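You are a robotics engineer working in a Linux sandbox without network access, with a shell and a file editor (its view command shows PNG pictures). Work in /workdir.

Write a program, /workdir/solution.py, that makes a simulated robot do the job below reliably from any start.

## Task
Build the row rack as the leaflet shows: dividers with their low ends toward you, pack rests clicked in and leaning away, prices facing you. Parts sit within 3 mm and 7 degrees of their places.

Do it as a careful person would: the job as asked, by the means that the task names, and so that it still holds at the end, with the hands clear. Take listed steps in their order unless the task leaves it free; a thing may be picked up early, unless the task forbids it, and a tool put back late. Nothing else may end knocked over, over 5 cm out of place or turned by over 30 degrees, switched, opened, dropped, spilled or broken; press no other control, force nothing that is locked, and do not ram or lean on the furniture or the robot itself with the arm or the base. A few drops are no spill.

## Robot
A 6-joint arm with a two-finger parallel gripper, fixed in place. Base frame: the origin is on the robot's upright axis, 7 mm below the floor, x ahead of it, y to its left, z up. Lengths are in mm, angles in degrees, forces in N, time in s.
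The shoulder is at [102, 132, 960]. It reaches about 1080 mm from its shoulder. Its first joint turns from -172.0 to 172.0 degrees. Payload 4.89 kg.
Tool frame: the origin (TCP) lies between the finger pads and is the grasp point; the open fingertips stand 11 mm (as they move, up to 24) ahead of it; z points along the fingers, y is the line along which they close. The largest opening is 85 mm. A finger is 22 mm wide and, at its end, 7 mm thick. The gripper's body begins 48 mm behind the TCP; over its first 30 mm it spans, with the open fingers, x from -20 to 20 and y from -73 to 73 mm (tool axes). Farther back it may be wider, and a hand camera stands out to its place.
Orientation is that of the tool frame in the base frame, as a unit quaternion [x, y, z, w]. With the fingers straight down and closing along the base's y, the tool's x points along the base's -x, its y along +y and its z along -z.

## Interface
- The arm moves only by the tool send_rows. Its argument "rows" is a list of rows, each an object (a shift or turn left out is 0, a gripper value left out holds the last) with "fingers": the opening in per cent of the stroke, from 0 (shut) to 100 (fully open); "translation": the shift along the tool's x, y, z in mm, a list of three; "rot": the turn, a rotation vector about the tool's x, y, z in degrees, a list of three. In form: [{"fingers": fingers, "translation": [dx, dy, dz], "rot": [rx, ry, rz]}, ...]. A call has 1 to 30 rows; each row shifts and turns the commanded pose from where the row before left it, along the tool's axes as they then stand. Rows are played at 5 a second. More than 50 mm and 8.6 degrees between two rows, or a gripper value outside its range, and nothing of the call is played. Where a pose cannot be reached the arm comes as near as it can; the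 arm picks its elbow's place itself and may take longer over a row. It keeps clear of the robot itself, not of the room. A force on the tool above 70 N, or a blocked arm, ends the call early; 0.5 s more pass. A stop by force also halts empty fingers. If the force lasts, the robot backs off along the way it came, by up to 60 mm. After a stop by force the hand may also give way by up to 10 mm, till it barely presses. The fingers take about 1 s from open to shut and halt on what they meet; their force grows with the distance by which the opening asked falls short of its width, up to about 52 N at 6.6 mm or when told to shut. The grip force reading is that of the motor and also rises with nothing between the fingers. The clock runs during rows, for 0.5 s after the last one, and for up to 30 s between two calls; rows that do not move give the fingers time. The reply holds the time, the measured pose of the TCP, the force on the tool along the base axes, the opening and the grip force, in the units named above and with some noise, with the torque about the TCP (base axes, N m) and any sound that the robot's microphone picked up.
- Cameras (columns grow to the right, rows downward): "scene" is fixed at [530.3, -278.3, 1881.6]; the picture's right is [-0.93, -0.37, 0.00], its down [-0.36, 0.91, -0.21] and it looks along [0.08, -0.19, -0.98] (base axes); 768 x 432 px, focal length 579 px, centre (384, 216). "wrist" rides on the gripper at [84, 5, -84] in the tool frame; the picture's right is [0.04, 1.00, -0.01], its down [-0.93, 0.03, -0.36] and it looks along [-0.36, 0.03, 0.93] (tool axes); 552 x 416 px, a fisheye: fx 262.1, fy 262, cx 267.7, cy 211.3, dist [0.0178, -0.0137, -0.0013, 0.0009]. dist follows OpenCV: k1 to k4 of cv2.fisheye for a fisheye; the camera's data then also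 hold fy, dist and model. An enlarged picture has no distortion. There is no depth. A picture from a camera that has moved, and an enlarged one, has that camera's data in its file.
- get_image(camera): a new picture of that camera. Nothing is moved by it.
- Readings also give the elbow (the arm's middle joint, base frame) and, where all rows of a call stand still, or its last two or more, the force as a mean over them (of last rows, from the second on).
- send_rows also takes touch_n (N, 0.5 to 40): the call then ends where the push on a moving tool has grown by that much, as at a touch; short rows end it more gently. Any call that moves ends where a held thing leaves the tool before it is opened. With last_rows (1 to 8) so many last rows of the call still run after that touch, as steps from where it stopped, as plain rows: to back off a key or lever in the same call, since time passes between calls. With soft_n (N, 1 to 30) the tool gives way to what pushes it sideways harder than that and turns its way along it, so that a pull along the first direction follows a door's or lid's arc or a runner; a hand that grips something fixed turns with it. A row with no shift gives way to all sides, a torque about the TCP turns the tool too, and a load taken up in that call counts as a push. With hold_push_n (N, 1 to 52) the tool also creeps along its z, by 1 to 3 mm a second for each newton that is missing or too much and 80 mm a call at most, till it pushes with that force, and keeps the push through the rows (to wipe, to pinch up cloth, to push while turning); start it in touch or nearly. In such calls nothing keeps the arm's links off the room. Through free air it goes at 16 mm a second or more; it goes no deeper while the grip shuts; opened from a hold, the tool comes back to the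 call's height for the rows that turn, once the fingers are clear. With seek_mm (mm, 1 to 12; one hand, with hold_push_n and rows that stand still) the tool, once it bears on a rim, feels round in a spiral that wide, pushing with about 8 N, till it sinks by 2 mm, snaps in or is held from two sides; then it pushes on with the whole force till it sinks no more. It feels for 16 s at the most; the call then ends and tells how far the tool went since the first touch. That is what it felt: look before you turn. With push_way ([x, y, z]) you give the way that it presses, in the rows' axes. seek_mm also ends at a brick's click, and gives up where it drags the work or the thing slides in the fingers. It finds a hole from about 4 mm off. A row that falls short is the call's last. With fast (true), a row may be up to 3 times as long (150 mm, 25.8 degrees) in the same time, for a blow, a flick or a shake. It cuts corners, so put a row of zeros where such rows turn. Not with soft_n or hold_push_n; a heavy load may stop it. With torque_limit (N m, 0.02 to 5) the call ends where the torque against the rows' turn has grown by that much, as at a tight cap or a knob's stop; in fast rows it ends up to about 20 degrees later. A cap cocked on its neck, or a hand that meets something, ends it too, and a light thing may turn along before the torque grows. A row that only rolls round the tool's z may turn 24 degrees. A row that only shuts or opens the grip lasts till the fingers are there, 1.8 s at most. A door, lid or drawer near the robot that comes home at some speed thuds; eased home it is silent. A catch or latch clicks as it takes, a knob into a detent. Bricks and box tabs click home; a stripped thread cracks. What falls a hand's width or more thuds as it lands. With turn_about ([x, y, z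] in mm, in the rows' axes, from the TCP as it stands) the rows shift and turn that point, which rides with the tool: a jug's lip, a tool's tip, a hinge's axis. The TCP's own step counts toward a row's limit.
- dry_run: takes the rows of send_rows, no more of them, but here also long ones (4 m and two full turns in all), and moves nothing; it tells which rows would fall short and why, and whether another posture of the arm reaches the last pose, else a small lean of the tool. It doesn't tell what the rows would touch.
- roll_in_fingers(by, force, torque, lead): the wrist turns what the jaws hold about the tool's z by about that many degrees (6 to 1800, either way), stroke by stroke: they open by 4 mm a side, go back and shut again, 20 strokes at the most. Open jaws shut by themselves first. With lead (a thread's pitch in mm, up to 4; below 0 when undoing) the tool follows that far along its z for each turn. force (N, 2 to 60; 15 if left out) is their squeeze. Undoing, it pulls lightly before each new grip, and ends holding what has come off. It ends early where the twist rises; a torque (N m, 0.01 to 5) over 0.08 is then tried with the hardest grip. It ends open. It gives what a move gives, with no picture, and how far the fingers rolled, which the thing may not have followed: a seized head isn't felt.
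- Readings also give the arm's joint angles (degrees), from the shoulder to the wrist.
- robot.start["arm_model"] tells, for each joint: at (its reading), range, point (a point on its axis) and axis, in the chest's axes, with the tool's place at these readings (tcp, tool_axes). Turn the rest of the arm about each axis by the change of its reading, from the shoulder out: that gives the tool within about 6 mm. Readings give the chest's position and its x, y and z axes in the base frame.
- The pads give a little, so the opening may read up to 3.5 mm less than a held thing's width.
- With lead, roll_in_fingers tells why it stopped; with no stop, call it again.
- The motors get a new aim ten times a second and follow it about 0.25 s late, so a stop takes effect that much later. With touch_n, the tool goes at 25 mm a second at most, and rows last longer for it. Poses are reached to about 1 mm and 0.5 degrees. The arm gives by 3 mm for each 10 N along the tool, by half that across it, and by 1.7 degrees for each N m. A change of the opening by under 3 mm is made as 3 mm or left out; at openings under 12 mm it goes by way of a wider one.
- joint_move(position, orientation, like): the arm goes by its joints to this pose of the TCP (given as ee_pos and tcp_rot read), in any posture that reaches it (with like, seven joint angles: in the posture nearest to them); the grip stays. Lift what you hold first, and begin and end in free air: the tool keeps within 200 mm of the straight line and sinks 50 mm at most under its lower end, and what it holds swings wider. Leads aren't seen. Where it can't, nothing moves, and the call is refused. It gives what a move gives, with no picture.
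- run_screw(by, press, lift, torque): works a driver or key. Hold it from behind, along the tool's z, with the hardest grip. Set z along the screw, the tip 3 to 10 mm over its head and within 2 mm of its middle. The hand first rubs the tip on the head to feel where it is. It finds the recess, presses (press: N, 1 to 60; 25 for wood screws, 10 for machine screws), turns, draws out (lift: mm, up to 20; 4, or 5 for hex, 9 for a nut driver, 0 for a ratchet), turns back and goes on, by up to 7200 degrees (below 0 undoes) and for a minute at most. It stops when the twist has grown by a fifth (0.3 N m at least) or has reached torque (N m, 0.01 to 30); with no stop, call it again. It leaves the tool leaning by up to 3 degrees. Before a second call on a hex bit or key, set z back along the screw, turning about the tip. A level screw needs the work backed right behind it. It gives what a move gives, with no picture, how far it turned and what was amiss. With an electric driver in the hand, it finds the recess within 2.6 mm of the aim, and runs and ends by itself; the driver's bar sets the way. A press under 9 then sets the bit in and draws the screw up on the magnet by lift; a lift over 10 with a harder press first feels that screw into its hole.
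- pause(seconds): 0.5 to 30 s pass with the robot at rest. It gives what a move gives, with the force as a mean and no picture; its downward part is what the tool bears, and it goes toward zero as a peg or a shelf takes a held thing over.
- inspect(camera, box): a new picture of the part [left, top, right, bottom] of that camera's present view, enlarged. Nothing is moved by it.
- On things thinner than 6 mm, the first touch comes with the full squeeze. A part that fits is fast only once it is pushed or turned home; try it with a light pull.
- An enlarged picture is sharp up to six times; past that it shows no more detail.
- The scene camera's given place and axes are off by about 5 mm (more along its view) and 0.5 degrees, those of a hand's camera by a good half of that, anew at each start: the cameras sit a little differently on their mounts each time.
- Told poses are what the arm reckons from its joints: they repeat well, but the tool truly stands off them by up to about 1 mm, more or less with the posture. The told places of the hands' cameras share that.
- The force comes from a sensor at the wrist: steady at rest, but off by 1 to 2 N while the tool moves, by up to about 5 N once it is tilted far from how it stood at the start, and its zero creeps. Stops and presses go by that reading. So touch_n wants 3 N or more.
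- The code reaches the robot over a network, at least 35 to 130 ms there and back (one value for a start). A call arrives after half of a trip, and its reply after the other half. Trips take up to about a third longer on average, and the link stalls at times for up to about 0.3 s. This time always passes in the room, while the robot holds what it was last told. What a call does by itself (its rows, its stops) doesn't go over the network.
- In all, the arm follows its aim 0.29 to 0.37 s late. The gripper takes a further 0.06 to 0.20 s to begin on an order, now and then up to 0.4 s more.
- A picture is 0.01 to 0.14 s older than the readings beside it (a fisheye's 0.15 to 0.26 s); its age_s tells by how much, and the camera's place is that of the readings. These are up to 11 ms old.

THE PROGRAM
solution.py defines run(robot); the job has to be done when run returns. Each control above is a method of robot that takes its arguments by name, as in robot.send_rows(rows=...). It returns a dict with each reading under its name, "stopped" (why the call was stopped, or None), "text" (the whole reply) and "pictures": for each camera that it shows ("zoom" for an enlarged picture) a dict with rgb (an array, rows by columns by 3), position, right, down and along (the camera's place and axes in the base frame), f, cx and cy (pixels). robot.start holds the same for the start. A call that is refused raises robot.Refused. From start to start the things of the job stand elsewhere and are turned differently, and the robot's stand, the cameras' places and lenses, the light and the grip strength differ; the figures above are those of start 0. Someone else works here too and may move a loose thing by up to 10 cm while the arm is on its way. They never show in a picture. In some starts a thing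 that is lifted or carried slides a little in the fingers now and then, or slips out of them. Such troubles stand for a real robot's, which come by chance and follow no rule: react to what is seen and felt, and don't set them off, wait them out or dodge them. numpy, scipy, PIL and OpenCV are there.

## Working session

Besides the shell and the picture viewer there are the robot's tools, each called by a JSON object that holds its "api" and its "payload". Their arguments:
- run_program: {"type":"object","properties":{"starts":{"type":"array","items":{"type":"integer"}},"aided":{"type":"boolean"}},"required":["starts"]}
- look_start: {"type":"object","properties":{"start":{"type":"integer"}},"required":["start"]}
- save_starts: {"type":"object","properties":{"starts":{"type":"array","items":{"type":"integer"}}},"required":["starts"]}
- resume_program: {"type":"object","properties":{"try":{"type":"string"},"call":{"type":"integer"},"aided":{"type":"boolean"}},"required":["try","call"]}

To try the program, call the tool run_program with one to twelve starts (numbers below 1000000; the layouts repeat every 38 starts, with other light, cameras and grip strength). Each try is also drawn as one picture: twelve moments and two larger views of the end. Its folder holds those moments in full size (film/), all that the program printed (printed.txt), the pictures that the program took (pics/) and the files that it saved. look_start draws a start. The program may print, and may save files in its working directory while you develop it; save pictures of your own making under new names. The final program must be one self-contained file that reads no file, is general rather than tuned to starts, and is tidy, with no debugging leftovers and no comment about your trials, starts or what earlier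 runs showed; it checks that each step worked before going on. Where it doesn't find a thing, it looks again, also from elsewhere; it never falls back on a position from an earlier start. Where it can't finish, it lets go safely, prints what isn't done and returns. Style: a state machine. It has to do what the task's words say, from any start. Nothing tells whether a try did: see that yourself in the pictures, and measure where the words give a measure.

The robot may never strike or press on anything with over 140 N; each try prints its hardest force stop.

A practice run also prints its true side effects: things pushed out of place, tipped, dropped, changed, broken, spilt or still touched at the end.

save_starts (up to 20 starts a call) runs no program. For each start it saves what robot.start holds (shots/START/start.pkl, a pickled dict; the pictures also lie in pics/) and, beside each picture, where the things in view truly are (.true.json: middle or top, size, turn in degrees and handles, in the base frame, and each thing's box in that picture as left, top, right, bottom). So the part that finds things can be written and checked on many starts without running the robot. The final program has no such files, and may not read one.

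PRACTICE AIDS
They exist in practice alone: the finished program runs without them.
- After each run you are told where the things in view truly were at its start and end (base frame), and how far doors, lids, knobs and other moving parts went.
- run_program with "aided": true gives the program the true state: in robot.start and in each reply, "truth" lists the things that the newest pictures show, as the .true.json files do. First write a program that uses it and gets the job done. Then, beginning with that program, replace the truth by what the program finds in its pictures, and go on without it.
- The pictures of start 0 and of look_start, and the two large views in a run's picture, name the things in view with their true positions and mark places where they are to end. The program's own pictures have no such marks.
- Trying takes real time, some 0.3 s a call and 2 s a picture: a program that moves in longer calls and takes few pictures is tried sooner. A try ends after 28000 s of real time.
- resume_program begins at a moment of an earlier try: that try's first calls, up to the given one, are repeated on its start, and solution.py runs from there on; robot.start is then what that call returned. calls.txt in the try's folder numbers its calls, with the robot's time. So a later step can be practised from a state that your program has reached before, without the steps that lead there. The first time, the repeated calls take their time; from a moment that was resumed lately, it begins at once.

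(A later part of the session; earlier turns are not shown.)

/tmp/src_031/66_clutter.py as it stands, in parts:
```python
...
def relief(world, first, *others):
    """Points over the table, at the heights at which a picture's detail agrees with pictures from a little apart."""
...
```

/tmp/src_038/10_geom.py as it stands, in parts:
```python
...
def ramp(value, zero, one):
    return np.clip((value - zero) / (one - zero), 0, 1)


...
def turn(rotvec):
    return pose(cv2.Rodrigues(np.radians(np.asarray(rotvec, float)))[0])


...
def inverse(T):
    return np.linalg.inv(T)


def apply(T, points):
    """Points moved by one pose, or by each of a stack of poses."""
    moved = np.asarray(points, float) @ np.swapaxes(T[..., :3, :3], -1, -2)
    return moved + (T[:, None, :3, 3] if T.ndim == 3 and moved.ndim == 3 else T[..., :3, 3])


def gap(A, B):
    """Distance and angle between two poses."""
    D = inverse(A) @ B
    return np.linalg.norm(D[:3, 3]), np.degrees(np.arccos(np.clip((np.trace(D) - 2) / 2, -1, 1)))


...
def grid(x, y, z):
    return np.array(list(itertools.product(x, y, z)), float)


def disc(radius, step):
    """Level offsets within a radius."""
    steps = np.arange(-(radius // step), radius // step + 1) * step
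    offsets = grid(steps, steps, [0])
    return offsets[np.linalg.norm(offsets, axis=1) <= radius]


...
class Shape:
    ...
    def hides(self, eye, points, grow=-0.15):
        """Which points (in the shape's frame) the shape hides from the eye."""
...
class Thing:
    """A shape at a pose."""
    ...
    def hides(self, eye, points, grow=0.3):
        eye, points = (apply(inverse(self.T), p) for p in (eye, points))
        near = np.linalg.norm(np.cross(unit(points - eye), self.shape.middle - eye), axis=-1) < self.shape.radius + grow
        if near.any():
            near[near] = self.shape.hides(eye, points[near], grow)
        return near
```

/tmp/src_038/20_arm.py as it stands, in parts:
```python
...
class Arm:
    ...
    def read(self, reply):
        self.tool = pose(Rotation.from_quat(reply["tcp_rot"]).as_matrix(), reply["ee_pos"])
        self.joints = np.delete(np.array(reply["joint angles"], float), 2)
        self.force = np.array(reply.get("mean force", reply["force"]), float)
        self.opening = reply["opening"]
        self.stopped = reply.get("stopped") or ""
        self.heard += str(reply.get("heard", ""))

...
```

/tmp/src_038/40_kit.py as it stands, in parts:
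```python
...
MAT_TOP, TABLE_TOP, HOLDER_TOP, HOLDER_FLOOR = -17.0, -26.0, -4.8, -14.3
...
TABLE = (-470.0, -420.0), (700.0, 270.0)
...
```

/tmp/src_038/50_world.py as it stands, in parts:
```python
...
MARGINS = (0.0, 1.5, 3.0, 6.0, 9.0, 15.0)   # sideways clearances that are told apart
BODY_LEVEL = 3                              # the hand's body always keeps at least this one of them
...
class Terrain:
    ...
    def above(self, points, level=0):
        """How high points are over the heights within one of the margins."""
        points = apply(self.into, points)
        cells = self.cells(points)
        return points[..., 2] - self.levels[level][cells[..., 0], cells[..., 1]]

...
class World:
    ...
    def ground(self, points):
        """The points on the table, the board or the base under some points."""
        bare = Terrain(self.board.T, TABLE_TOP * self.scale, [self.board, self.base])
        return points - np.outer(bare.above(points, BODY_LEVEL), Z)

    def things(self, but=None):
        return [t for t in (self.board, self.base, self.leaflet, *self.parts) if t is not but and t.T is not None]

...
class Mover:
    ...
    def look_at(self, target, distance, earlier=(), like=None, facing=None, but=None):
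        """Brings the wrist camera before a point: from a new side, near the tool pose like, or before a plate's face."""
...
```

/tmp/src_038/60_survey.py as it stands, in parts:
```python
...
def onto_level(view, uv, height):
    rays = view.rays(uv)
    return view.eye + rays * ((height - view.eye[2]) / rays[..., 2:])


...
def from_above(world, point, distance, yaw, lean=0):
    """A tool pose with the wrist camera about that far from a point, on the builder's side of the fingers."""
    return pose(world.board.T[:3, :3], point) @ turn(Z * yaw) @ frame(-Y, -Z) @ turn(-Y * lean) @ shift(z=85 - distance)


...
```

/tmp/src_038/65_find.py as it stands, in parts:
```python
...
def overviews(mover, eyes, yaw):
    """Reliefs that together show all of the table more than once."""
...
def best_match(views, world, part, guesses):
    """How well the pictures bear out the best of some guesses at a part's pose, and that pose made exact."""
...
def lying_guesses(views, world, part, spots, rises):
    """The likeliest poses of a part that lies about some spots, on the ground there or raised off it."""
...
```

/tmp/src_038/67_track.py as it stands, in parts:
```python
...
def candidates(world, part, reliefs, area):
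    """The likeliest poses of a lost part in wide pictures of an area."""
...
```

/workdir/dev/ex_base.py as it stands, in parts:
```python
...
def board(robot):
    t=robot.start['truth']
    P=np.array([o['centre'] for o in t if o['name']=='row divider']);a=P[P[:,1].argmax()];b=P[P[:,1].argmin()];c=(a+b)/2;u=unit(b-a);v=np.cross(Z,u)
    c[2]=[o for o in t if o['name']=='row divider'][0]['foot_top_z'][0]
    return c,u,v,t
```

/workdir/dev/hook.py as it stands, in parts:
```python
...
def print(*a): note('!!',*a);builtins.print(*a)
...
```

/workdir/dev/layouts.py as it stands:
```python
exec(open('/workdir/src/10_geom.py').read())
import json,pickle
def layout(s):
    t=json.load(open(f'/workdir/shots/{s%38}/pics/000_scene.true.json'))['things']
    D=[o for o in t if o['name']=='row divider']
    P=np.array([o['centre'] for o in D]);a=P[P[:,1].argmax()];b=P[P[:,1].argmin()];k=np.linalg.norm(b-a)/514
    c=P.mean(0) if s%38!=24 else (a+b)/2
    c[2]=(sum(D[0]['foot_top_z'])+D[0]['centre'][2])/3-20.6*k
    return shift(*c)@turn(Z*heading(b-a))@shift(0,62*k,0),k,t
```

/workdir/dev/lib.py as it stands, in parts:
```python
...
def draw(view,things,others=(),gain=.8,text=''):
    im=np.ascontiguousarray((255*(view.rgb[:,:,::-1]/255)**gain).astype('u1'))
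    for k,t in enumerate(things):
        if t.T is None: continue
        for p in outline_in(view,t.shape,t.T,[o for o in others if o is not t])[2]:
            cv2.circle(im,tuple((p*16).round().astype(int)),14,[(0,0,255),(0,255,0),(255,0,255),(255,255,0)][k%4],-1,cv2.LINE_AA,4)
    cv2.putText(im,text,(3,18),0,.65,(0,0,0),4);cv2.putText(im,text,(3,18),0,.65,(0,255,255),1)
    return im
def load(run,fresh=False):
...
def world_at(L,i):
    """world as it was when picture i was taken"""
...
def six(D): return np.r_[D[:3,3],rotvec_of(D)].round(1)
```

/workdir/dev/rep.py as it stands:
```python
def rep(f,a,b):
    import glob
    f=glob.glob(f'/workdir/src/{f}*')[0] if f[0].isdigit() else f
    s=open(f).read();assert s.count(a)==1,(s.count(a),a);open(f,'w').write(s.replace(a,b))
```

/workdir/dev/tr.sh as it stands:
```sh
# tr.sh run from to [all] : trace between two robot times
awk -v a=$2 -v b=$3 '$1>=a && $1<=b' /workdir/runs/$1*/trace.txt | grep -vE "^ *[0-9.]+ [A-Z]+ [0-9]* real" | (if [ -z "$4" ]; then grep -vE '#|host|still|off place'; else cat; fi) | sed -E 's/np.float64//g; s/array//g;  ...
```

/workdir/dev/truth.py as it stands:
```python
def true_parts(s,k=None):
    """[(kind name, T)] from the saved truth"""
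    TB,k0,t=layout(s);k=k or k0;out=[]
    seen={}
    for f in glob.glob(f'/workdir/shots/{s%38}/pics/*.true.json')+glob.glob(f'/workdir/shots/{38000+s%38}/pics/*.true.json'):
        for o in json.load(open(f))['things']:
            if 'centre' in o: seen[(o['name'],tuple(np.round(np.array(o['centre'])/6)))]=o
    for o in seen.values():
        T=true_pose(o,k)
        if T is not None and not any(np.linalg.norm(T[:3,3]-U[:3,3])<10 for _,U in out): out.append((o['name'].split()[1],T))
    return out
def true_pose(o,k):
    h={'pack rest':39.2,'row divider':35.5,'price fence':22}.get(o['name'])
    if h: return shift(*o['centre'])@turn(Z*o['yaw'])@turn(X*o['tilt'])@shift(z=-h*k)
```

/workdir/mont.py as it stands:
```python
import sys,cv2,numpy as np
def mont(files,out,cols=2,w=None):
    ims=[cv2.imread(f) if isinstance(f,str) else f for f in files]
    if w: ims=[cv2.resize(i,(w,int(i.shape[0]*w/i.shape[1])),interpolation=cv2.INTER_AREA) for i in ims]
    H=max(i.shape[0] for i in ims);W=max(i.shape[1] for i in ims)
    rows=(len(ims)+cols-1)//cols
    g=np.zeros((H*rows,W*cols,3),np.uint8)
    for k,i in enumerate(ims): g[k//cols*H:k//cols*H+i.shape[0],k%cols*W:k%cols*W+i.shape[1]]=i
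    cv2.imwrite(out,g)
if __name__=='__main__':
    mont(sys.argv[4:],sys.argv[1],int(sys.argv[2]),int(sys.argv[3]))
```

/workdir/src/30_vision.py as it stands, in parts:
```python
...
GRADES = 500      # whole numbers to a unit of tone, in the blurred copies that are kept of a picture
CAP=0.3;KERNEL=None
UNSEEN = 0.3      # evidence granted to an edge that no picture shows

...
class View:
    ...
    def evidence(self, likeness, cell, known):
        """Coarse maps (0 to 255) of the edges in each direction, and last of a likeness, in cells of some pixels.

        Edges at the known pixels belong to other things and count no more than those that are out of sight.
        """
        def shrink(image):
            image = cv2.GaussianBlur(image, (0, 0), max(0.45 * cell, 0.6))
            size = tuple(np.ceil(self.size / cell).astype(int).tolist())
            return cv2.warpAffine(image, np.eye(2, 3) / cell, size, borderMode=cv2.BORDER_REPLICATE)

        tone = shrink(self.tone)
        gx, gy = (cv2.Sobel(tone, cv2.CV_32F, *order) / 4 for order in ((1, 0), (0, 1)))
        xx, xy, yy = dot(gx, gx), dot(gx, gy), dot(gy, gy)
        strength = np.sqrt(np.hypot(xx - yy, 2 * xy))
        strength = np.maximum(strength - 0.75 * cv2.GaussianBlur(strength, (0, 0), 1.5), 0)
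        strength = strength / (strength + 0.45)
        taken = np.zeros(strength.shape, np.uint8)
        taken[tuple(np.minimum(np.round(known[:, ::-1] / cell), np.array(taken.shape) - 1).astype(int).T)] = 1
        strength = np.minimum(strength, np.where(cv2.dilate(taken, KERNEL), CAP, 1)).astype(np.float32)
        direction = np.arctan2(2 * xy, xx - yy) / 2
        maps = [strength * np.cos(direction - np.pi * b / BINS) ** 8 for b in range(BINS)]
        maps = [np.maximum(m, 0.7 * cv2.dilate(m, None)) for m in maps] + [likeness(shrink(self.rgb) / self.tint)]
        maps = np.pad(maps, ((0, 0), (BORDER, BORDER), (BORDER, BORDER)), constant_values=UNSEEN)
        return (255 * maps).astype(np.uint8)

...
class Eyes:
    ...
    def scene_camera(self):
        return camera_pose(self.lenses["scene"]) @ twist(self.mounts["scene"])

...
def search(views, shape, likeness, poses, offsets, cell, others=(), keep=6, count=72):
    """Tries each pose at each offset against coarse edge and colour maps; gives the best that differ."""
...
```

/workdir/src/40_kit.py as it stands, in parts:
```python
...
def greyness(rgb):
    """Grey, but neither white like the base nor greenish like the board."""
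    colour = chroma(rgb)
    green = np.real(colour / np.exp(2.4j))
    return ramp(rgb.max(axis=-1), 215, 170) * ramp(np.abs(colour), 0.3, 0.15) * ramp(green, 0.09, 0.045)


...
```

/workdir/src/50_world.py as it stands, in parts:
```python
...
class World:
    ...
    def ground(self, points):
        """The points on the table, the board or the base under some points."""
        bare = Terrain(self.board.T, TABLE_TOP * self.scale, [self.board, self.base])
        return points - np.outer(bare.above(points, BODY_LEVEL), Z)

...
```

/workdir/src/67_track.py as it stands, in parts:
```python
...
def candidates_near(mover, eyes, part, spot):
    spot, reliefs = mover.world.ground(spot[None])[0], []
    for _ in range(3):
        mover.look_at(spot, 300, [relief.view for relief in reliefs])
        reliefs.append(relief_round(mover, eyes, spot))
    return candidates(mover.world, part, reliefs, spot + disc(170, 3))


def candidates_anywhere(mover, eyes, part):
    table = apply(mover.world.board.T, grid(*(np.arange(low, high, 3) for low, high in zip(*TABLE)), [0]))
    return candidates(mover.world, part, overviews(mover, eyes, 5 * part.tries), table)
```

```bash
cd /workdir && sh dev/tr.sh 038_start114009 702 750 a | cut -c1-200; cat src/80_handle.py
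```

```text
 702.5 match 0.95 [127, 128, 129] [-217.7 -58.1 -7.3 6.3 7.2 -90.1] 
 702.5 plan 0 grip 12 w 4 cost 0 tilt 1 -> home [-156. 3. -10.] tilt 8 2.4s
 710.0 still True 130 0.95
 713.1 #480 12 {'touch_n': 6} [-0.3 0.8 -0.3] F [ 0. -1. 0.8] o 16.0 
 714.6 #481 1 [-0.3 0.8 -0.3] F [-0.1 -1. 0.8] o 4.0 
 716.4 #482 4 {'touch_n': 15} [-0.3 0.5 17.3] F [-0. -1. -0.4] o 4.0 
 716.4 took [ 0.8 0. -0.3 0. -0.1 0. ]
 725.3 host True [131] [0.95 0.54 0.1 ] [-1. 0.3 -0. 0. -0. 0.1]
 726.7 #487 3 [ 0. 0.6 31.9] F [-0.7 -0.9 0.6] o 4.0 
 728.4 #488 5 {'touch_n': 8} [ 0.4 0.6 14.5] F [-1.2 0. 3.5] o 4.0 
 729.6 #489 11 {'touch_n': 6} [ 0.4 0.5 14.5] F [-0.9 -0.5 1.9] o 4.0 st 3: the force on the tool ch 
 729.6 lower False [ 0.5 -0.3 14.5 0.2 0. -0.2]
 731.7 #490 7 [ 0.3 0.5 54. ] F [-0.4 -0.4 0.3] o 4.0 
 731.7 !! PUT: the divider did not go in
 738.5 load 0.95 132 in tool [-2.2 -0.1 13.1 0.2 0. 0. ]
 738.5 load 0.88 133 in tool [-2.5 -0.2 13.2 0.1 0. -0.1]
 744.2 #496 28 F [-1. -0.4 0.8] o 0.0 st 22: the held thing left the thud
 744.2 !! PUT: the part slipped out of the fingers


# --------------------------------------------------------------------------- taking a part and putting it down

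SEATED = 5.5   # a part is in its hole once the hand is this near to where that would have it
PROBES = np.array([(0, 0), (0, -0.9), (0, 0.9), (0.9, 0), (-0.9, 0), (0, 0)])   # aims to try after meeting the rim


def still_there(view, world, part):
    """Whether a picture shows a part where it was measured."""
    others = world.things(part)
    T = refine([view], part.shape, part.T, (1, 1, 1, 1, 1, 1), (2, 1.5, 1), others)
    return support([view], part.shape, T, others) > 0.58 and gap(T, part.T)[0] < 4


def squared_up(held, grip):
    """A part's pose in the tool frame once the closing fingers have centred it and laid it against the pads."""
    off = held @ grip
    return shift(off[0, 3], 0, off[2, 3]) @ turn(Y * rotvec_of(off)[1]) @ inverse(grip)


def close_on(arm, kind, tool, grip):
    """From the hover over a part: goes down to it by feel and grips it."""
    out, width, flat, free = way_out(tool), kind.widths[grip], kind.by_edges[grip], arm.force
    reach = (tip_ahead(arm.opening) - tip_ahead(width)) * (tool[:3, 2] @ out)   # the tips sink as they close
    if arm.line(shift(*-out * (reach + 3) * flat) @ tool, 4, touch_n=6):
        arm.ease(free)
        arm.nudge(out * (reach - (2 if flat else 0.4)))
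        if (arm.tool[:3, 3] - tool[:3, 3]) @ out > (2.5 if flat else 4):
            raise Trouble("the fingers met something on the way to the part")
    arm.grip(max(width - 12, 0))
    if abs(arm.opening - width) > np.clip(0.17 * width, 1.5, 3.5):
        raise Trouble("the fingers did not close on the part")


def take(mover, part, tool, grip):
    """From the hover over a part: grips it and lifts it."""
    arm = mover.arm
    close_on(arm, part.kind, tool, grip)
    mover.load = Thing(part.shape, squared_up(inverse(arm.tool) @ part.T, part.kind.grips[grip]))
    part.T = None
    if arm.nudge(18 * Z, touch_n=15):
        part.T, mover.load = arm.tool @ mover.load.T, None
        raise Trouble("the part is stuck")


def fit_load(view, mover, guesses, slide, swivel):
    """The best of some guesses at the held part's pose in the hand, made exact within the play that the pads leave."""
    tool, shape, closing = mover.arm.tool, mover.load.shape, np.abs(mover.load.T[1, :3])
    sigma = (*(0.2 + slide * (1 - closing)), *(0.2 + swivel * closing))
    fits = [refine([view], shape, tool @ held, sigma, (2, 1.5, 1, 0.7)) for held in guesses]
    return best_of(Match(support([view], shape, T, slack=0.5), inverse(tool) @ T) for T in fits)


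def measure_load(view, mover, part):
    """Finds the held part's pose in the hand, in a picture from the present pose."""
    tool, load = mover.arm.tool, mover.load
    poses = [tool @ turn(Y * angle) @ load.T for angle in range(-15, 16, 3)]
    hits = search([view], load.shape, part.likeness, poses, disc(24, 1.5) @ tool[:3, [0, 2, 1]].T, 1.5, keep=4)
    return fit_load(view, mover, [load.T, *(inverse(tool) @ T for _, T in hits)], 3, 3)


def show_load(mover, eyes, part):
    """Holds the part's side up to the scene camera and measures how it sits in the fingers."""
    arm, world, eye = mover.arm, mover.world, eyes.scene_camera[:3, 3]
    poses = np.array([world.on_board(x, -230, z) @ turn(Z * yaw) @ frame(X, -Z) @ turn(X * lean) @ shift(z=-30)
                      for x in (-100, 50, 200) for z in (60, 100, 150) for yaw in range(0, 360, 15) for lean in (-50, 50)])
    poses = poses[mover.airy(poses, arm.hand(arm.opening), world.terrain())]
    q, spare = arm.kinematics.solve(poses)
    sight = unit(eye - poses[:, :3, 3])
    links = np.linalg.norm(np.cross(arm.kinematics.spheres(q) - eye, sight[:, None]), axis=2).min(axis=1)
    cost = np.abs(q - arm.joints).max(axis=1) + 60 * ramp(spare, 8, 0) + 0.5 * poses[:, 2, 3]
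    cost += 600 * ramp(np.abs(dot(sight, poses[:, :3, 1])), 0.8, 0.5) + 600 * ramp(links, 140, 60)
    mover.travel(poses[np.argsort(cost)[:6]])
    corners = apply(arm.tool @ mover.load.T, part.shape.corners)
    from_afar = measure_load(eyes.zoom("scene", corners, 25), mover, part)
    if from_afar.score < 0.4:
        raise Trouble("it can't be seen how the part sits in the fingers")
    guesses = [shift(x) @ from_afar.T for x in (0, -1.5, 1.5)]   # the scene camera's own place is not exact
    mover.load.T = fit_load(eyes.zoom("wrist", corners, 25), mover, guesses, 1.5, 0).T


def bring_over(mover, eyes, part, place):
    """Carries the part over a place and checks from there where the hole is and how the part sits in the fingers."""
    arm, load = mover.arm, mover.load
    mover.travel([shift(*place.up * (place.depth + 25)) @ place.T @ inverse(load.T)])
    if place.depth:
        view = eyes.zoom("wrist", apply(place.T, part.shape.corners), 50)
        if not track_host([view], mover, place.host, 12):
            find_hosts(mover, eyes)
            raise Trouble("the place has been moved")
    if part.kind.name == "pack rest":
        held = measure_load(eyes.zoom("wrist", apply(arm.tool @ load.T, part.shape.corners), 15), mover, part)
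        if held.score > SEEN and max(gap(held.T, load.T)) > 3:
            show_load(mover, eyes, part)
            mover.travel([shift(*place.up * (place.depth + 25)) @ place.T @ inverse(load.T)])


def lower(mover, place):
    """Lowers the part onto its place, feeling for the hole if it meets the rim; tells whether it got there."""
    arm, seated = mover.arm, place.T @ inverse(mover.load.T)

    def height():
        return (arm.tool[:3, 3] - seated[:3, 3]) @ place.up

    arm.line(shift(*place.up * (place.depth + 22)) @ seated)
    if not place.depth:
        arm.line(shift(*-6 * place.up) @ seated, 2.5, touch_n=4)
        return height() < 15
    for aside in PROBES @ place.host.T[:3, :2].T:
        if not arm.line(shift(*aside + place.up * (place.depth + 4)) @ seated, 4, settle=0, touch_n=8):
            arm.line(shift(*aside - 6 * place.up) @ seated, 2.5, touch_n=6)
        if abs(height() - place.depth - 0.5) > 2:
            break
    if SEATED < height() < place.depth + 2.5:
        arm.push(-place.up, 9, seek_mm=3)
    return -SEATED < height() < SEATED


def click_in(arm, place, free):
    """Presses a pack rest till it snaps in; tells whether it did, by the sound or else by a light pull."""
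    for newtons in (20, 30, 40, 50):
        if "snap" not in arm.heard:
            arm.push(-place.up, newtons)
    arm.ease(free)
    if "snap" in arm.heard or arm.nudge(5 * place.up, 0.7, touch_n=5):
        return True
    arm.nudge(-7 * place.up, 2, touch_n=6)
    return False


def let_go(mover, part):
    """Opens the fingers and draws them clear of the part."""
    arm = mover.arm
    if mover.load:
        part.T, mover.load = arm.tool @ mover.load.T, None
    arm.grip(arm.opening + CLEARANCE)
    arm.nudge(HOVER * way_out(arm.tool), 10)
    arm.settle_aim()


def set_aside(mover, part, attitude):
    """Puts the held part down on a free spot of the table, with the tool tilted as in a given pose."""
    arm, world, terrain = mover.arm, mover.world, mover.world.terrain()
    spots = [world.on_board(x, -260, TABLE_TOP)[:3, 3] for x in (100, 0, 200, -100, 300)]
    spots.sort(key=lambda spot: terrain.above(spot + disc(70, 5)).min() < -3)
    mover.travel([shift(*spot + 110 * Z) @ turn(Z * yaw) @ pose(attitude[:3, :3])
                  for spot in spots for yaw in (0, -45, 45, -90, 90)])
    arm.nudge(-110 * Z, 4, touch_n=4)
    let_go(mover, part)
```

```bash
cd /workdir && cat > dev/t_b2.py <<'EOF'
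exec(open('/workdir/dev/lib.py').read())
C={(c[0][:3]+'_'+c[0][9:],c[1]):c for c in pickle.load(open('/workdir/dev/bench.pkl','rb'))}
ims=[]
for key in (('033_76023',153),('037_76027',139),('037_76037',142),('038_114009',137)):
    run,i,T=C[key];L=load(run);w,p=world_at(L,i);p.T=None
    V=[L['view'](j) for j in (i,i+3,i+6)]
    spot=w.ground(np.mean([onto_level(v,v.size[None]/2,w.board.T[2,3]) for v in V],axis=0))[0]
    lying = [turn(Z * yaw) @ S for yaw in range(0, 360, 8) for S in p.kind.lying]
    offs=w.ground(spot+disc(170,3))
    hits=search(V,p.shape,p.likeness,lying,offs,3,w.things(p),2)
    print(key,six(inverse(w.board.T)@T),'tilt',np.degrees(np.arccos(abs(T[2,1]))).round(1),'true',[round(search(v,p.shape,p.likeness,[T],np.zeros((1,3)),3,w.things(p),1)[0][0],2) for v in ([V[0]],[V[1]],[V[2]],V)],[round(h[0],2) for h in hits], 'height over ground',(apply(T,p.shape.middle)-w.ground(apply(T,p.shape.middle)[None])[0])[2])
    ims+=[cv2.resize(draw(v,[Thing(p.shape,T),Thing(p.shape,hits[0][1])],w.things()),(400,400)) for v in V]
mont(ims,'/tmp/m.png',3)
EOF
python dev/t_b2.py
```

```text
('033_76023', 153) [110.  -19.4 -11.9  43.7  80.5  91.4] tilt 11.7 true [0.26, 0.28, 0.27, 0.25] [0.5, 0.43] height over ground -5.29416398610249
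('037_76027', 139) [170.7 -30.7   1.4  88.7  11.6  10.8] tilt 1.0 true [0.62, 0.64, 0.62, 0.68] [0.63, 0.61] height over ground 18.78302165360151
('037_76037', 142) [-144.7   12.2    2.4  -68.7  -73.    71. ] tilt 1.5 true [0.53, 0.49, 0.58, 0.57] [0.54, 0.52] height over ground 18.076014793467834
('038_114009', 137) [-82.   16.6   2.6  63.7  80.5  77.5] tilt 2.0 true [0.26, 0.37, 0.39, 0.36] [0.39, 0.39] height over ground 1.5070314044272664
```

View /tmp/m.png

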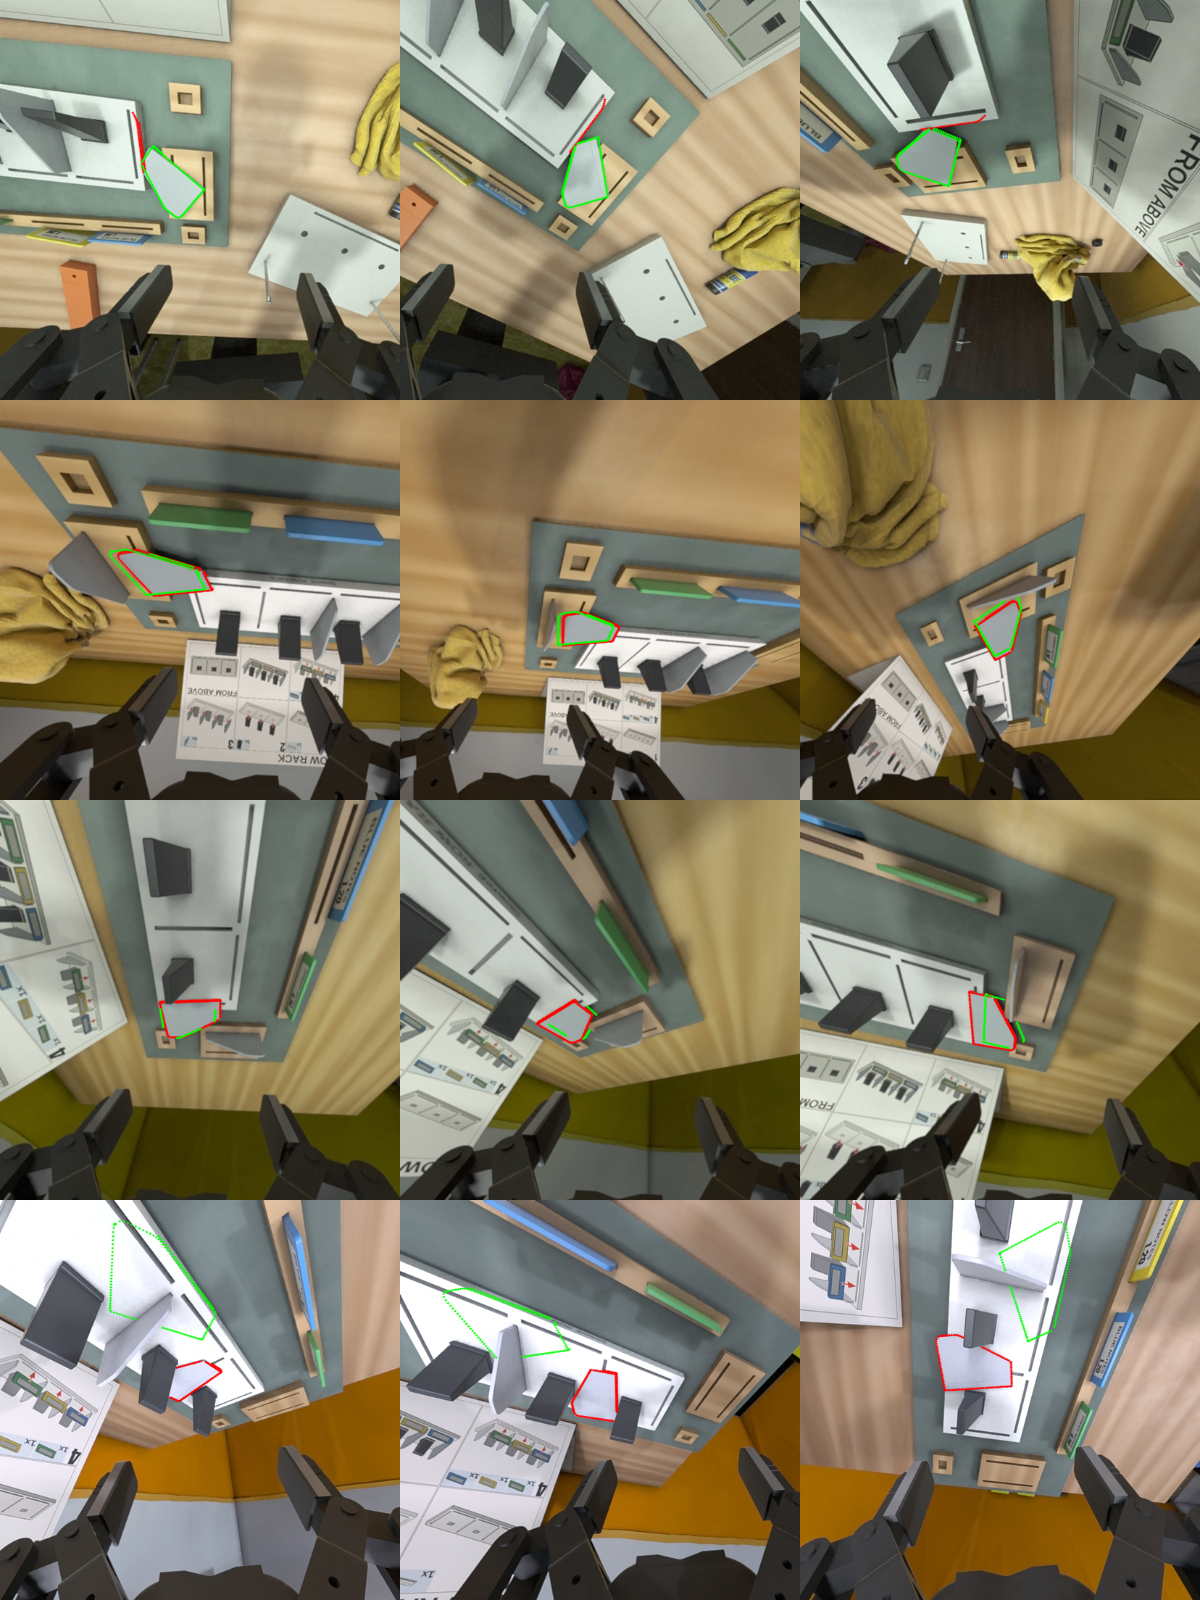

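```bash
cd /workdir && cat > /tmp/e2.py <<'EOF'
exec(open('dev/rep.py').read())
rep('30','''CAP=0.3;KERNEL=None
''','')
rep('30','''        strength = np.minimum(strength, np.where(cv2.dilate(taken, KERNEL), CAP, 1)).astype(np.float32)
''','''        strength = np.where(cv2.dilate(taken, None), np.minimum(strength, UNSEEN), strength)
''')
rep('50','''        """The points on the table, the board or the base under some points."""''','''        """The points on the table, the board or the base under some points; narrow gaps are bridged."""''')
rep('50','''bare.above(points, BODY_LEVEL)''','''bare.above(points, len(MARGINS) - 1)''')
rep('40','''    """Grey, but neither white like the base nor greenish like the board."""''','''    """Grey, but neither glaring white like the base nor greenish like the board."""''')
rep('40','''ramp(rgb.max(axis=-1), 215, 170) * ramp(np.abs(colour), 0.3, 0.15)''','''ramp(rgb.min(axis=-1), 240, 200) * ramp(np.abs(colour), 0.3, 0.15)''')
EOF
python /tmp/e2.py; cat > dev/t_any.py <<'EOF'
exec(open('/workdir/dev/lib.py').read())
L=load('038_start114009');w,p=world_at(L,137);p.T=None;T=pickle.load(open('/tmp/T009.pkl','rb'));B=inverse(w.board.T)
table = apply(w.board.T, grid(*(np.arange(low, high, 3) for low, high in zip(*TABLE)), [0]))
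for first in (158,236):
    V=[L['view'](i) for i in range(first,first+45,3)];t0=time.time()
    print(search(V,p.shape,p.likeness,[T],np.zeros((1,3)),3,w.things(p),1)[0][0])
    for H in lying_guesses(V,w,p,table,[0]): print(six(B@H),np.round(gap(H,T)),round(search(V,p.shape,p.likeness,[H],np.zeros((1,3)),3,w.things(p),1)[0][0],2),round(best_match(V,w,p,[H]).score,2))
    print(time.time()-t0,flush=True)
EOF
timeout 570 python dev/t_any.py
```

```text
0.5910443663597107
[-82.4  18.    1.8  61.9  79.7  79.7] [2. 2.] 0.63 0.83
[ 35.8 248.9 -24.8 -80.9 -47.   47. ] [262. 178.] 0.58 0.35
[-66.3  71.1   1.9  89.3  12.8  12.8] [57. 87.] 0.56 0.72
[ -33.4   21.8    1.9   41.3 -101.3 -101.3] [ 49. 121.] 0.55 0.78
[415.6 268.5 -24.8 -68.2 -71.   71. ] [558. 178.] 0.5 0.0
[ 34.2 287.6 -24.8  82.2 -43.4 -43.4] [296. 159.] 0.51 0.36
[-63.4  15.2   1.9 -89.7   9.1  -9.2] [ 19. 179.] 0.57 0.48
[415.6 268.5 -24.8  70.4 -67.6 -67.6] [558. 169.] 0.51 0.0
128.3726897239685
0.5620368719100952
[-85.4  15.    1.8  61.9  79.7  79.7] [4. 2.] 0.57 0.83
[418.6 259.5 -24.8  70.4 -67.6 -67.6] [557. 169.] 0.47 0.0
[418.6 259.5 -24.8 -68.2 -71.   71. ] [557. 178.] 0.48 0.0
[418.6 241.5 -24.8  70.4 -67.6 -67.6] [549. 169.] 0.48 0.0
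[362.4 215.5 -24.8  52.1  90.9  90.9] [488.  17.] 0.5 0.0
[ 366.8  164.5  -24.8    4.7 -125.1 -125.1] [473.  81.] 0.29 0.0
[418.6 244.5 -24.8 -68.2 -71.   71. ] [551. 178.] 0.48 0.0
[366.8 164.5 -24.8 -90.   -3.4   3.4] [473. 179.] 0.32 0.0
103.20737314224243
```

```bash
cd /workdir && cat > /tmp/e3.py <<'EOF'
exec(open('dev/rep.py').read())
rep('67','''        mover.look_at(spot, 300, [relief.view for relief in reliefs])
''','''        mover.look_at(spot, 300, [relief.view for relief in reliefs], like=from_above(mover.world, spot, 300, 0))
''')
rep('67','''    table = apply(mover.world.board.T, grid(*(np.arange(low, high, 3) for low, high in zip(*TABLE)), [0]))
    return candidates(mover.world, part, overviews(mover, eyes, 5 * part.tries), table)''','''    table = apply(mover.world.board.T, grid(*(np.arange(low, high, 3) for low, high in zip(*TABLE)), [TABLE_TOP]))
    table = table[~mover.world.leaflet.hides(eyes.scene_camera[:3, 3], table)]
    return candidates(mover.world, part, overviews(mover, eyes, 5 * part.tries), table)''')
EOF
python /tmp/e3.py; cat src/70_plan.py src/85_room.py; cat dev/t_drag.py
```

```text
# --------------------------------------------------------------------------- planning how a part gets home
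# A part that can't be set in with the grip that lifts it is put down on the way and taken anew: one hop each time.

HOVER = 40.0      # how far off a grip or a place the hand stops to look
HOP_COST = 70.0
LEANS = (0, -7, 7, -14, 14)   # a loose plate squares itself up to fingers that lean this much

Hop = collections.namedtuple("Hop", "cost tool grip place", defaults=(np.inf, None, None, None))


class Place:
    """A pose for a part on the base or the board, sunk some depth into a hole."""

    def __init__(self, host, at, orientation, depth):
        scale = host.shape.scale
        self.host, self.local, self.depth = host, shift(*scale * np.array(at)) @ orientation, scale * depth

    @property
    def T(self):
        return self.host.T @ self.local

    @property
    def up(self):
        return self.host.T[:3, 2]


def kit_parts(world, arm, colours):
    """The parts, with the places where each may sit, in the order of the leaflet's steps."""
    def homes(holes, yaw):
        return [Place(world.base, (*at, -SLOT_DEPTH), turn(Z * yaw), SLOT_DEPTH) for at in holes]

    rest, divider, fence = (kind(world.scale, arm) for kind in (rest_kind, divider_kind, fence_kind))
    sockets, slots = homes(SOCKETS, 0), homes(DIVIDER_SLOTS, 90)
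    return [*(Part(rest, blackness, sockets) for _ in sockets), *(Part(divider, greyness, slots) for _ in slots),
            *(Part(fence, hue_likeness(colour), [home]) for colour, home in zip(colours, homes(FENCE_SLOTS, 0)))]


def stopovers(world, kind):
    """Groups of places to put a part down on its way; from each group it can go on to an earlier one."""
    board, flips = world.board, [np.eye(4), turn(Z * 180)]
    if kind.name == "pack rest":
        groups = [[Place(board, (*at, HOLDER_TOP - SLOT_DEPTH), flip, SLOT_DEPTH) for at in REST_HOLDERS for flip in flips],
                  [Place(world.base, (*at, -SLOT_DEPTH), flips[1], SLOT_DEPTH) for at in SOCKETS]]
    else:
        slots = [(at, flip @ turn(Z * 90)) for at in DIVIDER_HOLDERS for flip in flips]
        slots += [(at, flip) for at in FENCE_HOLDERS for flip in flips if kind.name == "fence"]
        half = kind.shape.corners[:, 0].max()
        ends = [shift(-7, 0, half) @ turn(-Y * 90)] if kind.name == "divider" else [
            shift(-side * kind.shape.middle[2], 0, half) @ turn(Y * side * 90) for side in (-1, 1)]
        groups = [[Place(board, (*at, HOLDER_FLOOR), along @ stance, 12.3) for at, along in slots for stance in stances]
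                  for stances in ([np.eye(4)], ends)]
    spots = sorted(grid(range(-150, 251, 100), (-240, -300), [TABLE_TOP]).tolist(), key=lambda at: abs(at[0] - 100))
    return groups + [[Place(board, at, turn(Z * yaw) @ lying, 0) for yaw in range(0, 360, 30) for lying in kind.lying]
                     for at in spots]


def way_out(tools):
    """The direction nearest to straight up in which open fingers leave a part."""
    closing = tools[..., :3, 1]
    return unit(Z - closing * closing[..., 2:])


def leaned(angle):
    """Leans the hand toward one of its fingers, about their tips."""
    return shift(z=17 - 0.3 * abs(angle)) @ turn(X * angle) @ shift(z=-17)


def grip_costs(arm, terrain, kind, T, wanted, lean=0):
    """How awkward each of the wanted grips is on a part at pose T; infinite where the hand can't get there."""
    costs = np.full(len(kind.grips), np.inf)
    tools = T @ kind.grips @ leaned(lean)
    wanted = wanted & (tools[:, 2, 2] < 0.05) & (np.abs(tools[:, 2, 1]) < np.where(kind.by_edges, 0.14, 0.8))
    for width in np.unique(kind.widths[wanted]):
        chosen = np.flatnonzero(wanted & (kind.widths == width))
        hand, cost = arm.hand(width, width + CLEARANCE), np.zeros(len(costs))
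        for distance in (0, HOVER / 2, HOVER + 20):
            poses = tools[chosen]
            poses[:, :3, 3] += distance * way_out(poses)
            q, spare = arm.kinematics.solve(poses)
            good = (spare > 0) & terrain.clears_links(arm.kinematics.spheres(q))
            chosen, poses, spare = chosen[good], poses[good], spare[good]
            room = terrain.room(poses, hand)
            own = arm.hand(width + CLEARANCE).shape.distance(apply(inverse(poses) @ T, kind.probes))
            cost[chosen] = np.maximum(cost[chosen], 50 * ramp(room, 9, 0) ** 2 + 30 * ramp(spare, 6, 0))
            chosen = chosen[(room >= 0) & (own.min(axis=1, initial=9) > 1)]
        costs[chosen] = cost[chosen] + 0.15 * angle_between(tools[chosen, :3, 2], -Z)
    costs += 600 * np.abs(tools[:, 2, 1]) * kind.by_edges
    for off in (inverse(bad) @ tools for bad in arm.bad_poses):
        costs += 40 * ramp(np.linalg.norm(off[:, :3, 3], axis=1) + 0.5 * angle_between(off[:, :3, 2], Z), 30, 0)
    return costs


def vacant(terrain, shape, place):
    """Whether nothing but its host is where a part would be at a place."""
    points = apply(place.T, shape.points)
    proud = apply(place.local, shape.points)[:, 2]
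    proud = proud - proud.min() - place.depth
    return terrain.above(points[proud > -0.5], 2 if place.depth else len(MARGINS) - 1).min() > -2.5


def ways_home(arm, world, part, takes):
    """For each grip, what its cheapest way home costs and where that leads first; takes tells which grips matter."""
    kind, terrain = part.kind, world.terrain(but=part)
    others = [apply(other.T, other.kind.bulk) for other in world.things(part) if other in world.parts]
    homes = [home for home in part.homes
             if all(kind.shape.distance(apply(inverse(home.T), points)).min() > 1 for points in others)]
    homes.sort(key=lambda home: gap(home.T, arm.tool if part.T is None else part.T)[0])
    onward, targets = np.full(len(takes), np.inf), np.full(len(takes), None)
    for stage, group in enumerate([homes, *stopovers(world, kind)]):
        if np.min(takes + onward) < (min(stage, 3) + 0.3) * 1.3 * HOP_COST:
            break
        known = onward.copy()
        for rank, place in enumerate(group):
            if stage == 0 or vacant(terrain, kind.shape, place):
                wanted = np.isfinite(takes) | np.isfinite(known) | (place.depth > 0)
                here = grip_costs(arm, terrain, kind, place.T, wanted)
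                here = here + kind.costs + (HOP_COST + np.min(here + known) if stage else 5 * rank)
                targets[here < onward], onward = place, np.minimum(here, onward)
    return onward, targets


def plan_hop(arm, world, part):
    """How awkward it is to take a part, with which tool pose and grip, and where to; no place if there is no way."""
    kind, terrain = part.kind, world.terrain(but=part)
    takes = np.array([grip_costs(arm, terrain, kind, part.T, (kind.widths < 2 * PLATE) | (lean == 0), lean) + 8 * abs(lean)
                      for lean in LEANS])
    if np.isinf(takes).all():
        return Hop()
    onward, targets = ways_home(arm, world, part, takes.min(axis=0))
    lean, grip = np.unravel_index(np.argmin(takes + onward), takes.shape)
    if np.isinf(takes[lean, grip] + onward[grip]):
        return Hop()
    return Hop(takes[lean, grip], part.T @ kind.grips[grip] @ leaned(LEANS[lean]), grip, targets[grip])


# --------------------------------------------------------------------------- making room to take a part

AWKWARD = 42.0          # a take that costs more than this is worth a drag
DRAG_STEP = (5, 5, 6)   # mm along the board's axes, and degrees
DRAG_OPENING = 16.0
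SLIDE_BACK = 40.0       # how far the base makes way for a part that has fallen in front of it


def top_of(kind, T):
    """Where fingertips that come down over a part's centre meet it."""
    points, centre = apply(T, kind.bulk), apply(T, kind.centre)
    return np.array([*centre[:2], points[np.hypot(*(points - centre)[:, :2].T) < 18, 2].max()])


def can_press(arm, terrain, tools):
    """At which tool poses the arm and the nearly shut hand have room."""
    q, spare = arm.kinematics.solve(tools)
    good, hand = (spare > 1) & terrain.clears_links(arm.kinematics.spheres(q)), arm.hand(DRAG_OPENING)
    for points, level in ((hand.finger_points, 1), (hand.body_points, BODY_LEVEL)):
        good[good] = terrain.above(apply(tools[good], points), level).min(axis=1) > 1
    return good


def upsets(terrain, kind, T):
    """Whether a part that has been slid to pose T tips over or drops there."""
    return np.any(np.greater(gap(terrain.settled(kind, T), T), (4, 6)))


def drags(arm, world, part):
    """Where pressing fingertips can slide a lying part, the nearest first: the effort, the part's pose, the tool's track.

    A track ends soon after the part tips over or drops off a ledge, since it has to be measured anew there."""
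    kind, terrain = part.kind, world.terrain(but=part)
    pivot = pose(world.board.T[:3, :3], top_of(kind, part.T))
    tools = np.array([pivot @ turn(Z * yaw) @ frame(X, -Z) @ turn(Y * tilt)
                      @ shift(np.sign(tilt) * PAD / 2, 0, -tip_ahead(DRAG_OPENING))
                      for tilt in (0, -30, 30, -55, 55) for yaw in range(0, 360, 30)])
    tools = tools[can_press(arm, terrain, tools) & can_press(arm, terrain, shift(z=HOVER + 20) @ tools)]
    queue, seen = [(0, (0, 0, 0), part.T, tools[:10, None], None)], {(0, 0, 0)}
    while queue and len(seen) < 9000:
        effort, cell, T, tracks, end = heapq.heappop(queue)
        if any(cell):
            yield effort, T, tracks[0, :end]
        caught = np.sum(terrain.above(apply(T, kind.bulk), 1) < -LEDGE)
        for axis, sign in itertools.product(range(3), (-1, 1)):
            step = sign * DRAG_STEP[axis] * np.eye(3)[axis]
            after, about = tuple(np.add(cell, step)), pivot @ shift(*cell[:2])
            motion = about @ (turn(step) if axis == 2 else shift(*step)) @ inverse(about)
            if after in seen or np.sum(terrain.above(apply(motion @ T, kind.bulk), 1) < -LEDGE) > caught:
                continue
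            seen.add(after)
            lying, upset = terrain.settled(kind, motion @ T), upsets(terrain, kind, motion @ T)
            rise = top_of(kind, lying)[2] - top_of(kind, T)[2]
            tools = shift(z=rise) @ motion @ tracks[:, -1]
            longer = np.concatenate([tracks, tools[:, None]], axis=1)[can_press(arm, terrain, tools)]
            if len(longer) and kind.lies(lying):
                more = (2 if axis == 2 else 1) + 8 * upset + 3 * max(rise, 0)
                heapq.heappush(queue, (effort + more, after, lying, longer, end or (len(longer[0]) + 1 if upset else None)))


def plan_drag(arm, world, part, to_beat):
    """The tool's track that brings a part to where it is the least awkward to take, if that beats a given cost."""
    terrain, best = world.terrain(but=part), None
    onward = ways_home(arm, world, part, np.full(len(part.kind.grips), 1e6))[0]
    for effort, T, track in drags(arm, world, part):
        if 0.5 * effort + 5 > to_beat:
            break
        in_vain = [np.linalg.norm(apply(T - aim, part.shape.corners), axis=1).mean() for aim in part.drag_aims]
        cost = 0.5 * effort + 12 * ramp(np.array(in_vain), 30, 10).sum()
        cost += grip_costs(arm, terrain, part.kind, T, np.isfinite(onward) & (cost < to_beat)).min()
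        if cost < to_beat and not any(upsets(terrain, part.kind, shift(*off) @ T) for off in disc(6, 6)):
            to_beat, best = cost - 3, track
    return best


def drag(mover, track):
    """Sets the fingertips down on a part and slides it along, pressing all the way."""
    arm = mover.arm
    mover.travel([shift(z=HOVER) @ track[0]], DRAG_OPENING)
    touched = arm.line(shift(z=-20) @ track[0], 4, touch_n=4)
    if touched:
        level = [arm.aim @ inverse(track[0]) @ shift(z=track[0][2, 3] - T[2, 3]) @ T for T in track]
        poses = [level[0]] * 4 + [blend(a, b, share) for a, b in zip(level, level[1:]) for share in (0.5, 1)]
        arm.follow(poses, hold_push_n=7, push_way=(-Z @ arm.aim[:3, :3]).tolist())
    arm.nudge(HOVER * Z, 10)
    arm.settle_aim()
    if not touched:
        raise Trouble("the fingertips did not meet the part")


def hemmed_in(world, part):
    """Whether a part lies between the base and the fences' holder, with room behind the base to slide it back."""
    x, y, _ = apply(inverse(world.base.T), part.middle) / world.scale
    behind = apply(world.base.T, world.scale * grid(range(-162, 163, 3), range(72, 64 + int(SLIDE_BACK), 3), [-12]))
    return abs(x) < 190 and -140 < y < -50 and world.terrain().above(behind, 2).min() > 0


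def slide_base(mover, handle, goal):
    """Slides the base to a pose by one of its pack rests."""
    arm, world, kind = mover.arm, mover.world, handle.kind
    motion, tools = goal @ inverse(world.base.T), handle.T @ kind.grips
    in_reach = arm.kinematics.solve(shift(z=HOVER) @ motion @ tools)[1] > 1
    costs = grip_costs(arm, world.terrain(but=handle), kind, handle.T, in_reach) + kind.costs
    if np.isinf(costs).all():
        raise Trouble("there is no way to take hold of the base")
    grip = np.argmin(costs)
    mover.travel([shift(*HOVER * way_out(tools[grip])) @ tools[grip]], kind.widths[grip] + CLEARANCE)
    try:
        close_on(arm, kind, tools[grip], grip)
        end, free, arm.heard = motion @ arm.aim, arm.force, ""
        if arm.line(end, 3, touch_n=20):
            arm.ease(free)
        world.move(world.base, shift(*(arm.aim - end)[:2, 3]) @ goal)
    finally:
        let_go(mover, handle)
    if "pop" in arm.heard:
        handle.home, handle.clicked = None, False
exec(open('/workdir/dev/lib.py').read())
# t_drag.py run:first-index ...
ims=[]
for a in sys.argv[1:]:
    run,i=a.split(':');i=int(i);L=load(run);arm=L['arm'];w,p=world_at(L,i);vs=[L['view'](j) for j in range(i,i+3)]
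    k=w.parts.index(p);w=world_at(L,i+3)[0] if i+3<len(L['log']) else w;p=w.parts[k];t=w.terrain(p);B=inverse(w.board.T)
    print(a,p.kind.name,len(p.kind.grips),'centre',apply(B@p.T,p.kind.centre),'normal',(B@p.T)[:3,1],'settle',gap(t.settled(p.kind,p.T),p.T))
    ims.append(cv2.resize(draw(vs[0],[p],gain=.7,text=a),(360,360)));n=0
    for rnd in range(3):
        if p.kind.name!='pack rest' and p.kind.lies(p.T):
            ly=t.settled(p.kind,p.T);p.T=ly if np.all(np.less(gap(ly,p.T),(3,5))) else p.T
        h=w.terrain().levels[0];c=t.cells(apply(t.into,p.middle));h=np.pad(h,120,mode='edge')[c[0]:c[0]+240,c[1]:c[1]+240]
        ims.append(cv2.resize(cv2.applyColorMap(np.clip((h.T[::-1]+30)*4,0,255).astype('u1'),cv2.COLORMAP_TURBO),(360,360),interpolation=0));n+=1
        t0=time.time();hop=plan_hop(arm,w,p);print('  hop %.0f'%hop.cost,hop.place and (p.kind.widths[hop.grip],hop.place.local[:3,3]),'%.0fs'%(time.time()-t0))
        if hop.cost<=AWKWARD or not p.kind.lies(p.T): break
        t0=time.time();tr=plan_drag(arm,w,p,hop.cost-20);print('  drag',None if tr is None else (len(tr),(B@tr[0])[:3,3],(B@tr[-1])[:3,3],six(tr[-1]@inverse(tr[0]))[5]),'%.0fs'%(time.time()-t0),flush=True)
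        if tr is None: break
        p.T=t.settled(p.kind,shift(z=20)@tr[-1]@inverse(tr[0])@p.T)
    ims+=[np.zeros((360,360,3),'u1')]*(3-n)
mont(ims,'/tmp/m.png',4)
```

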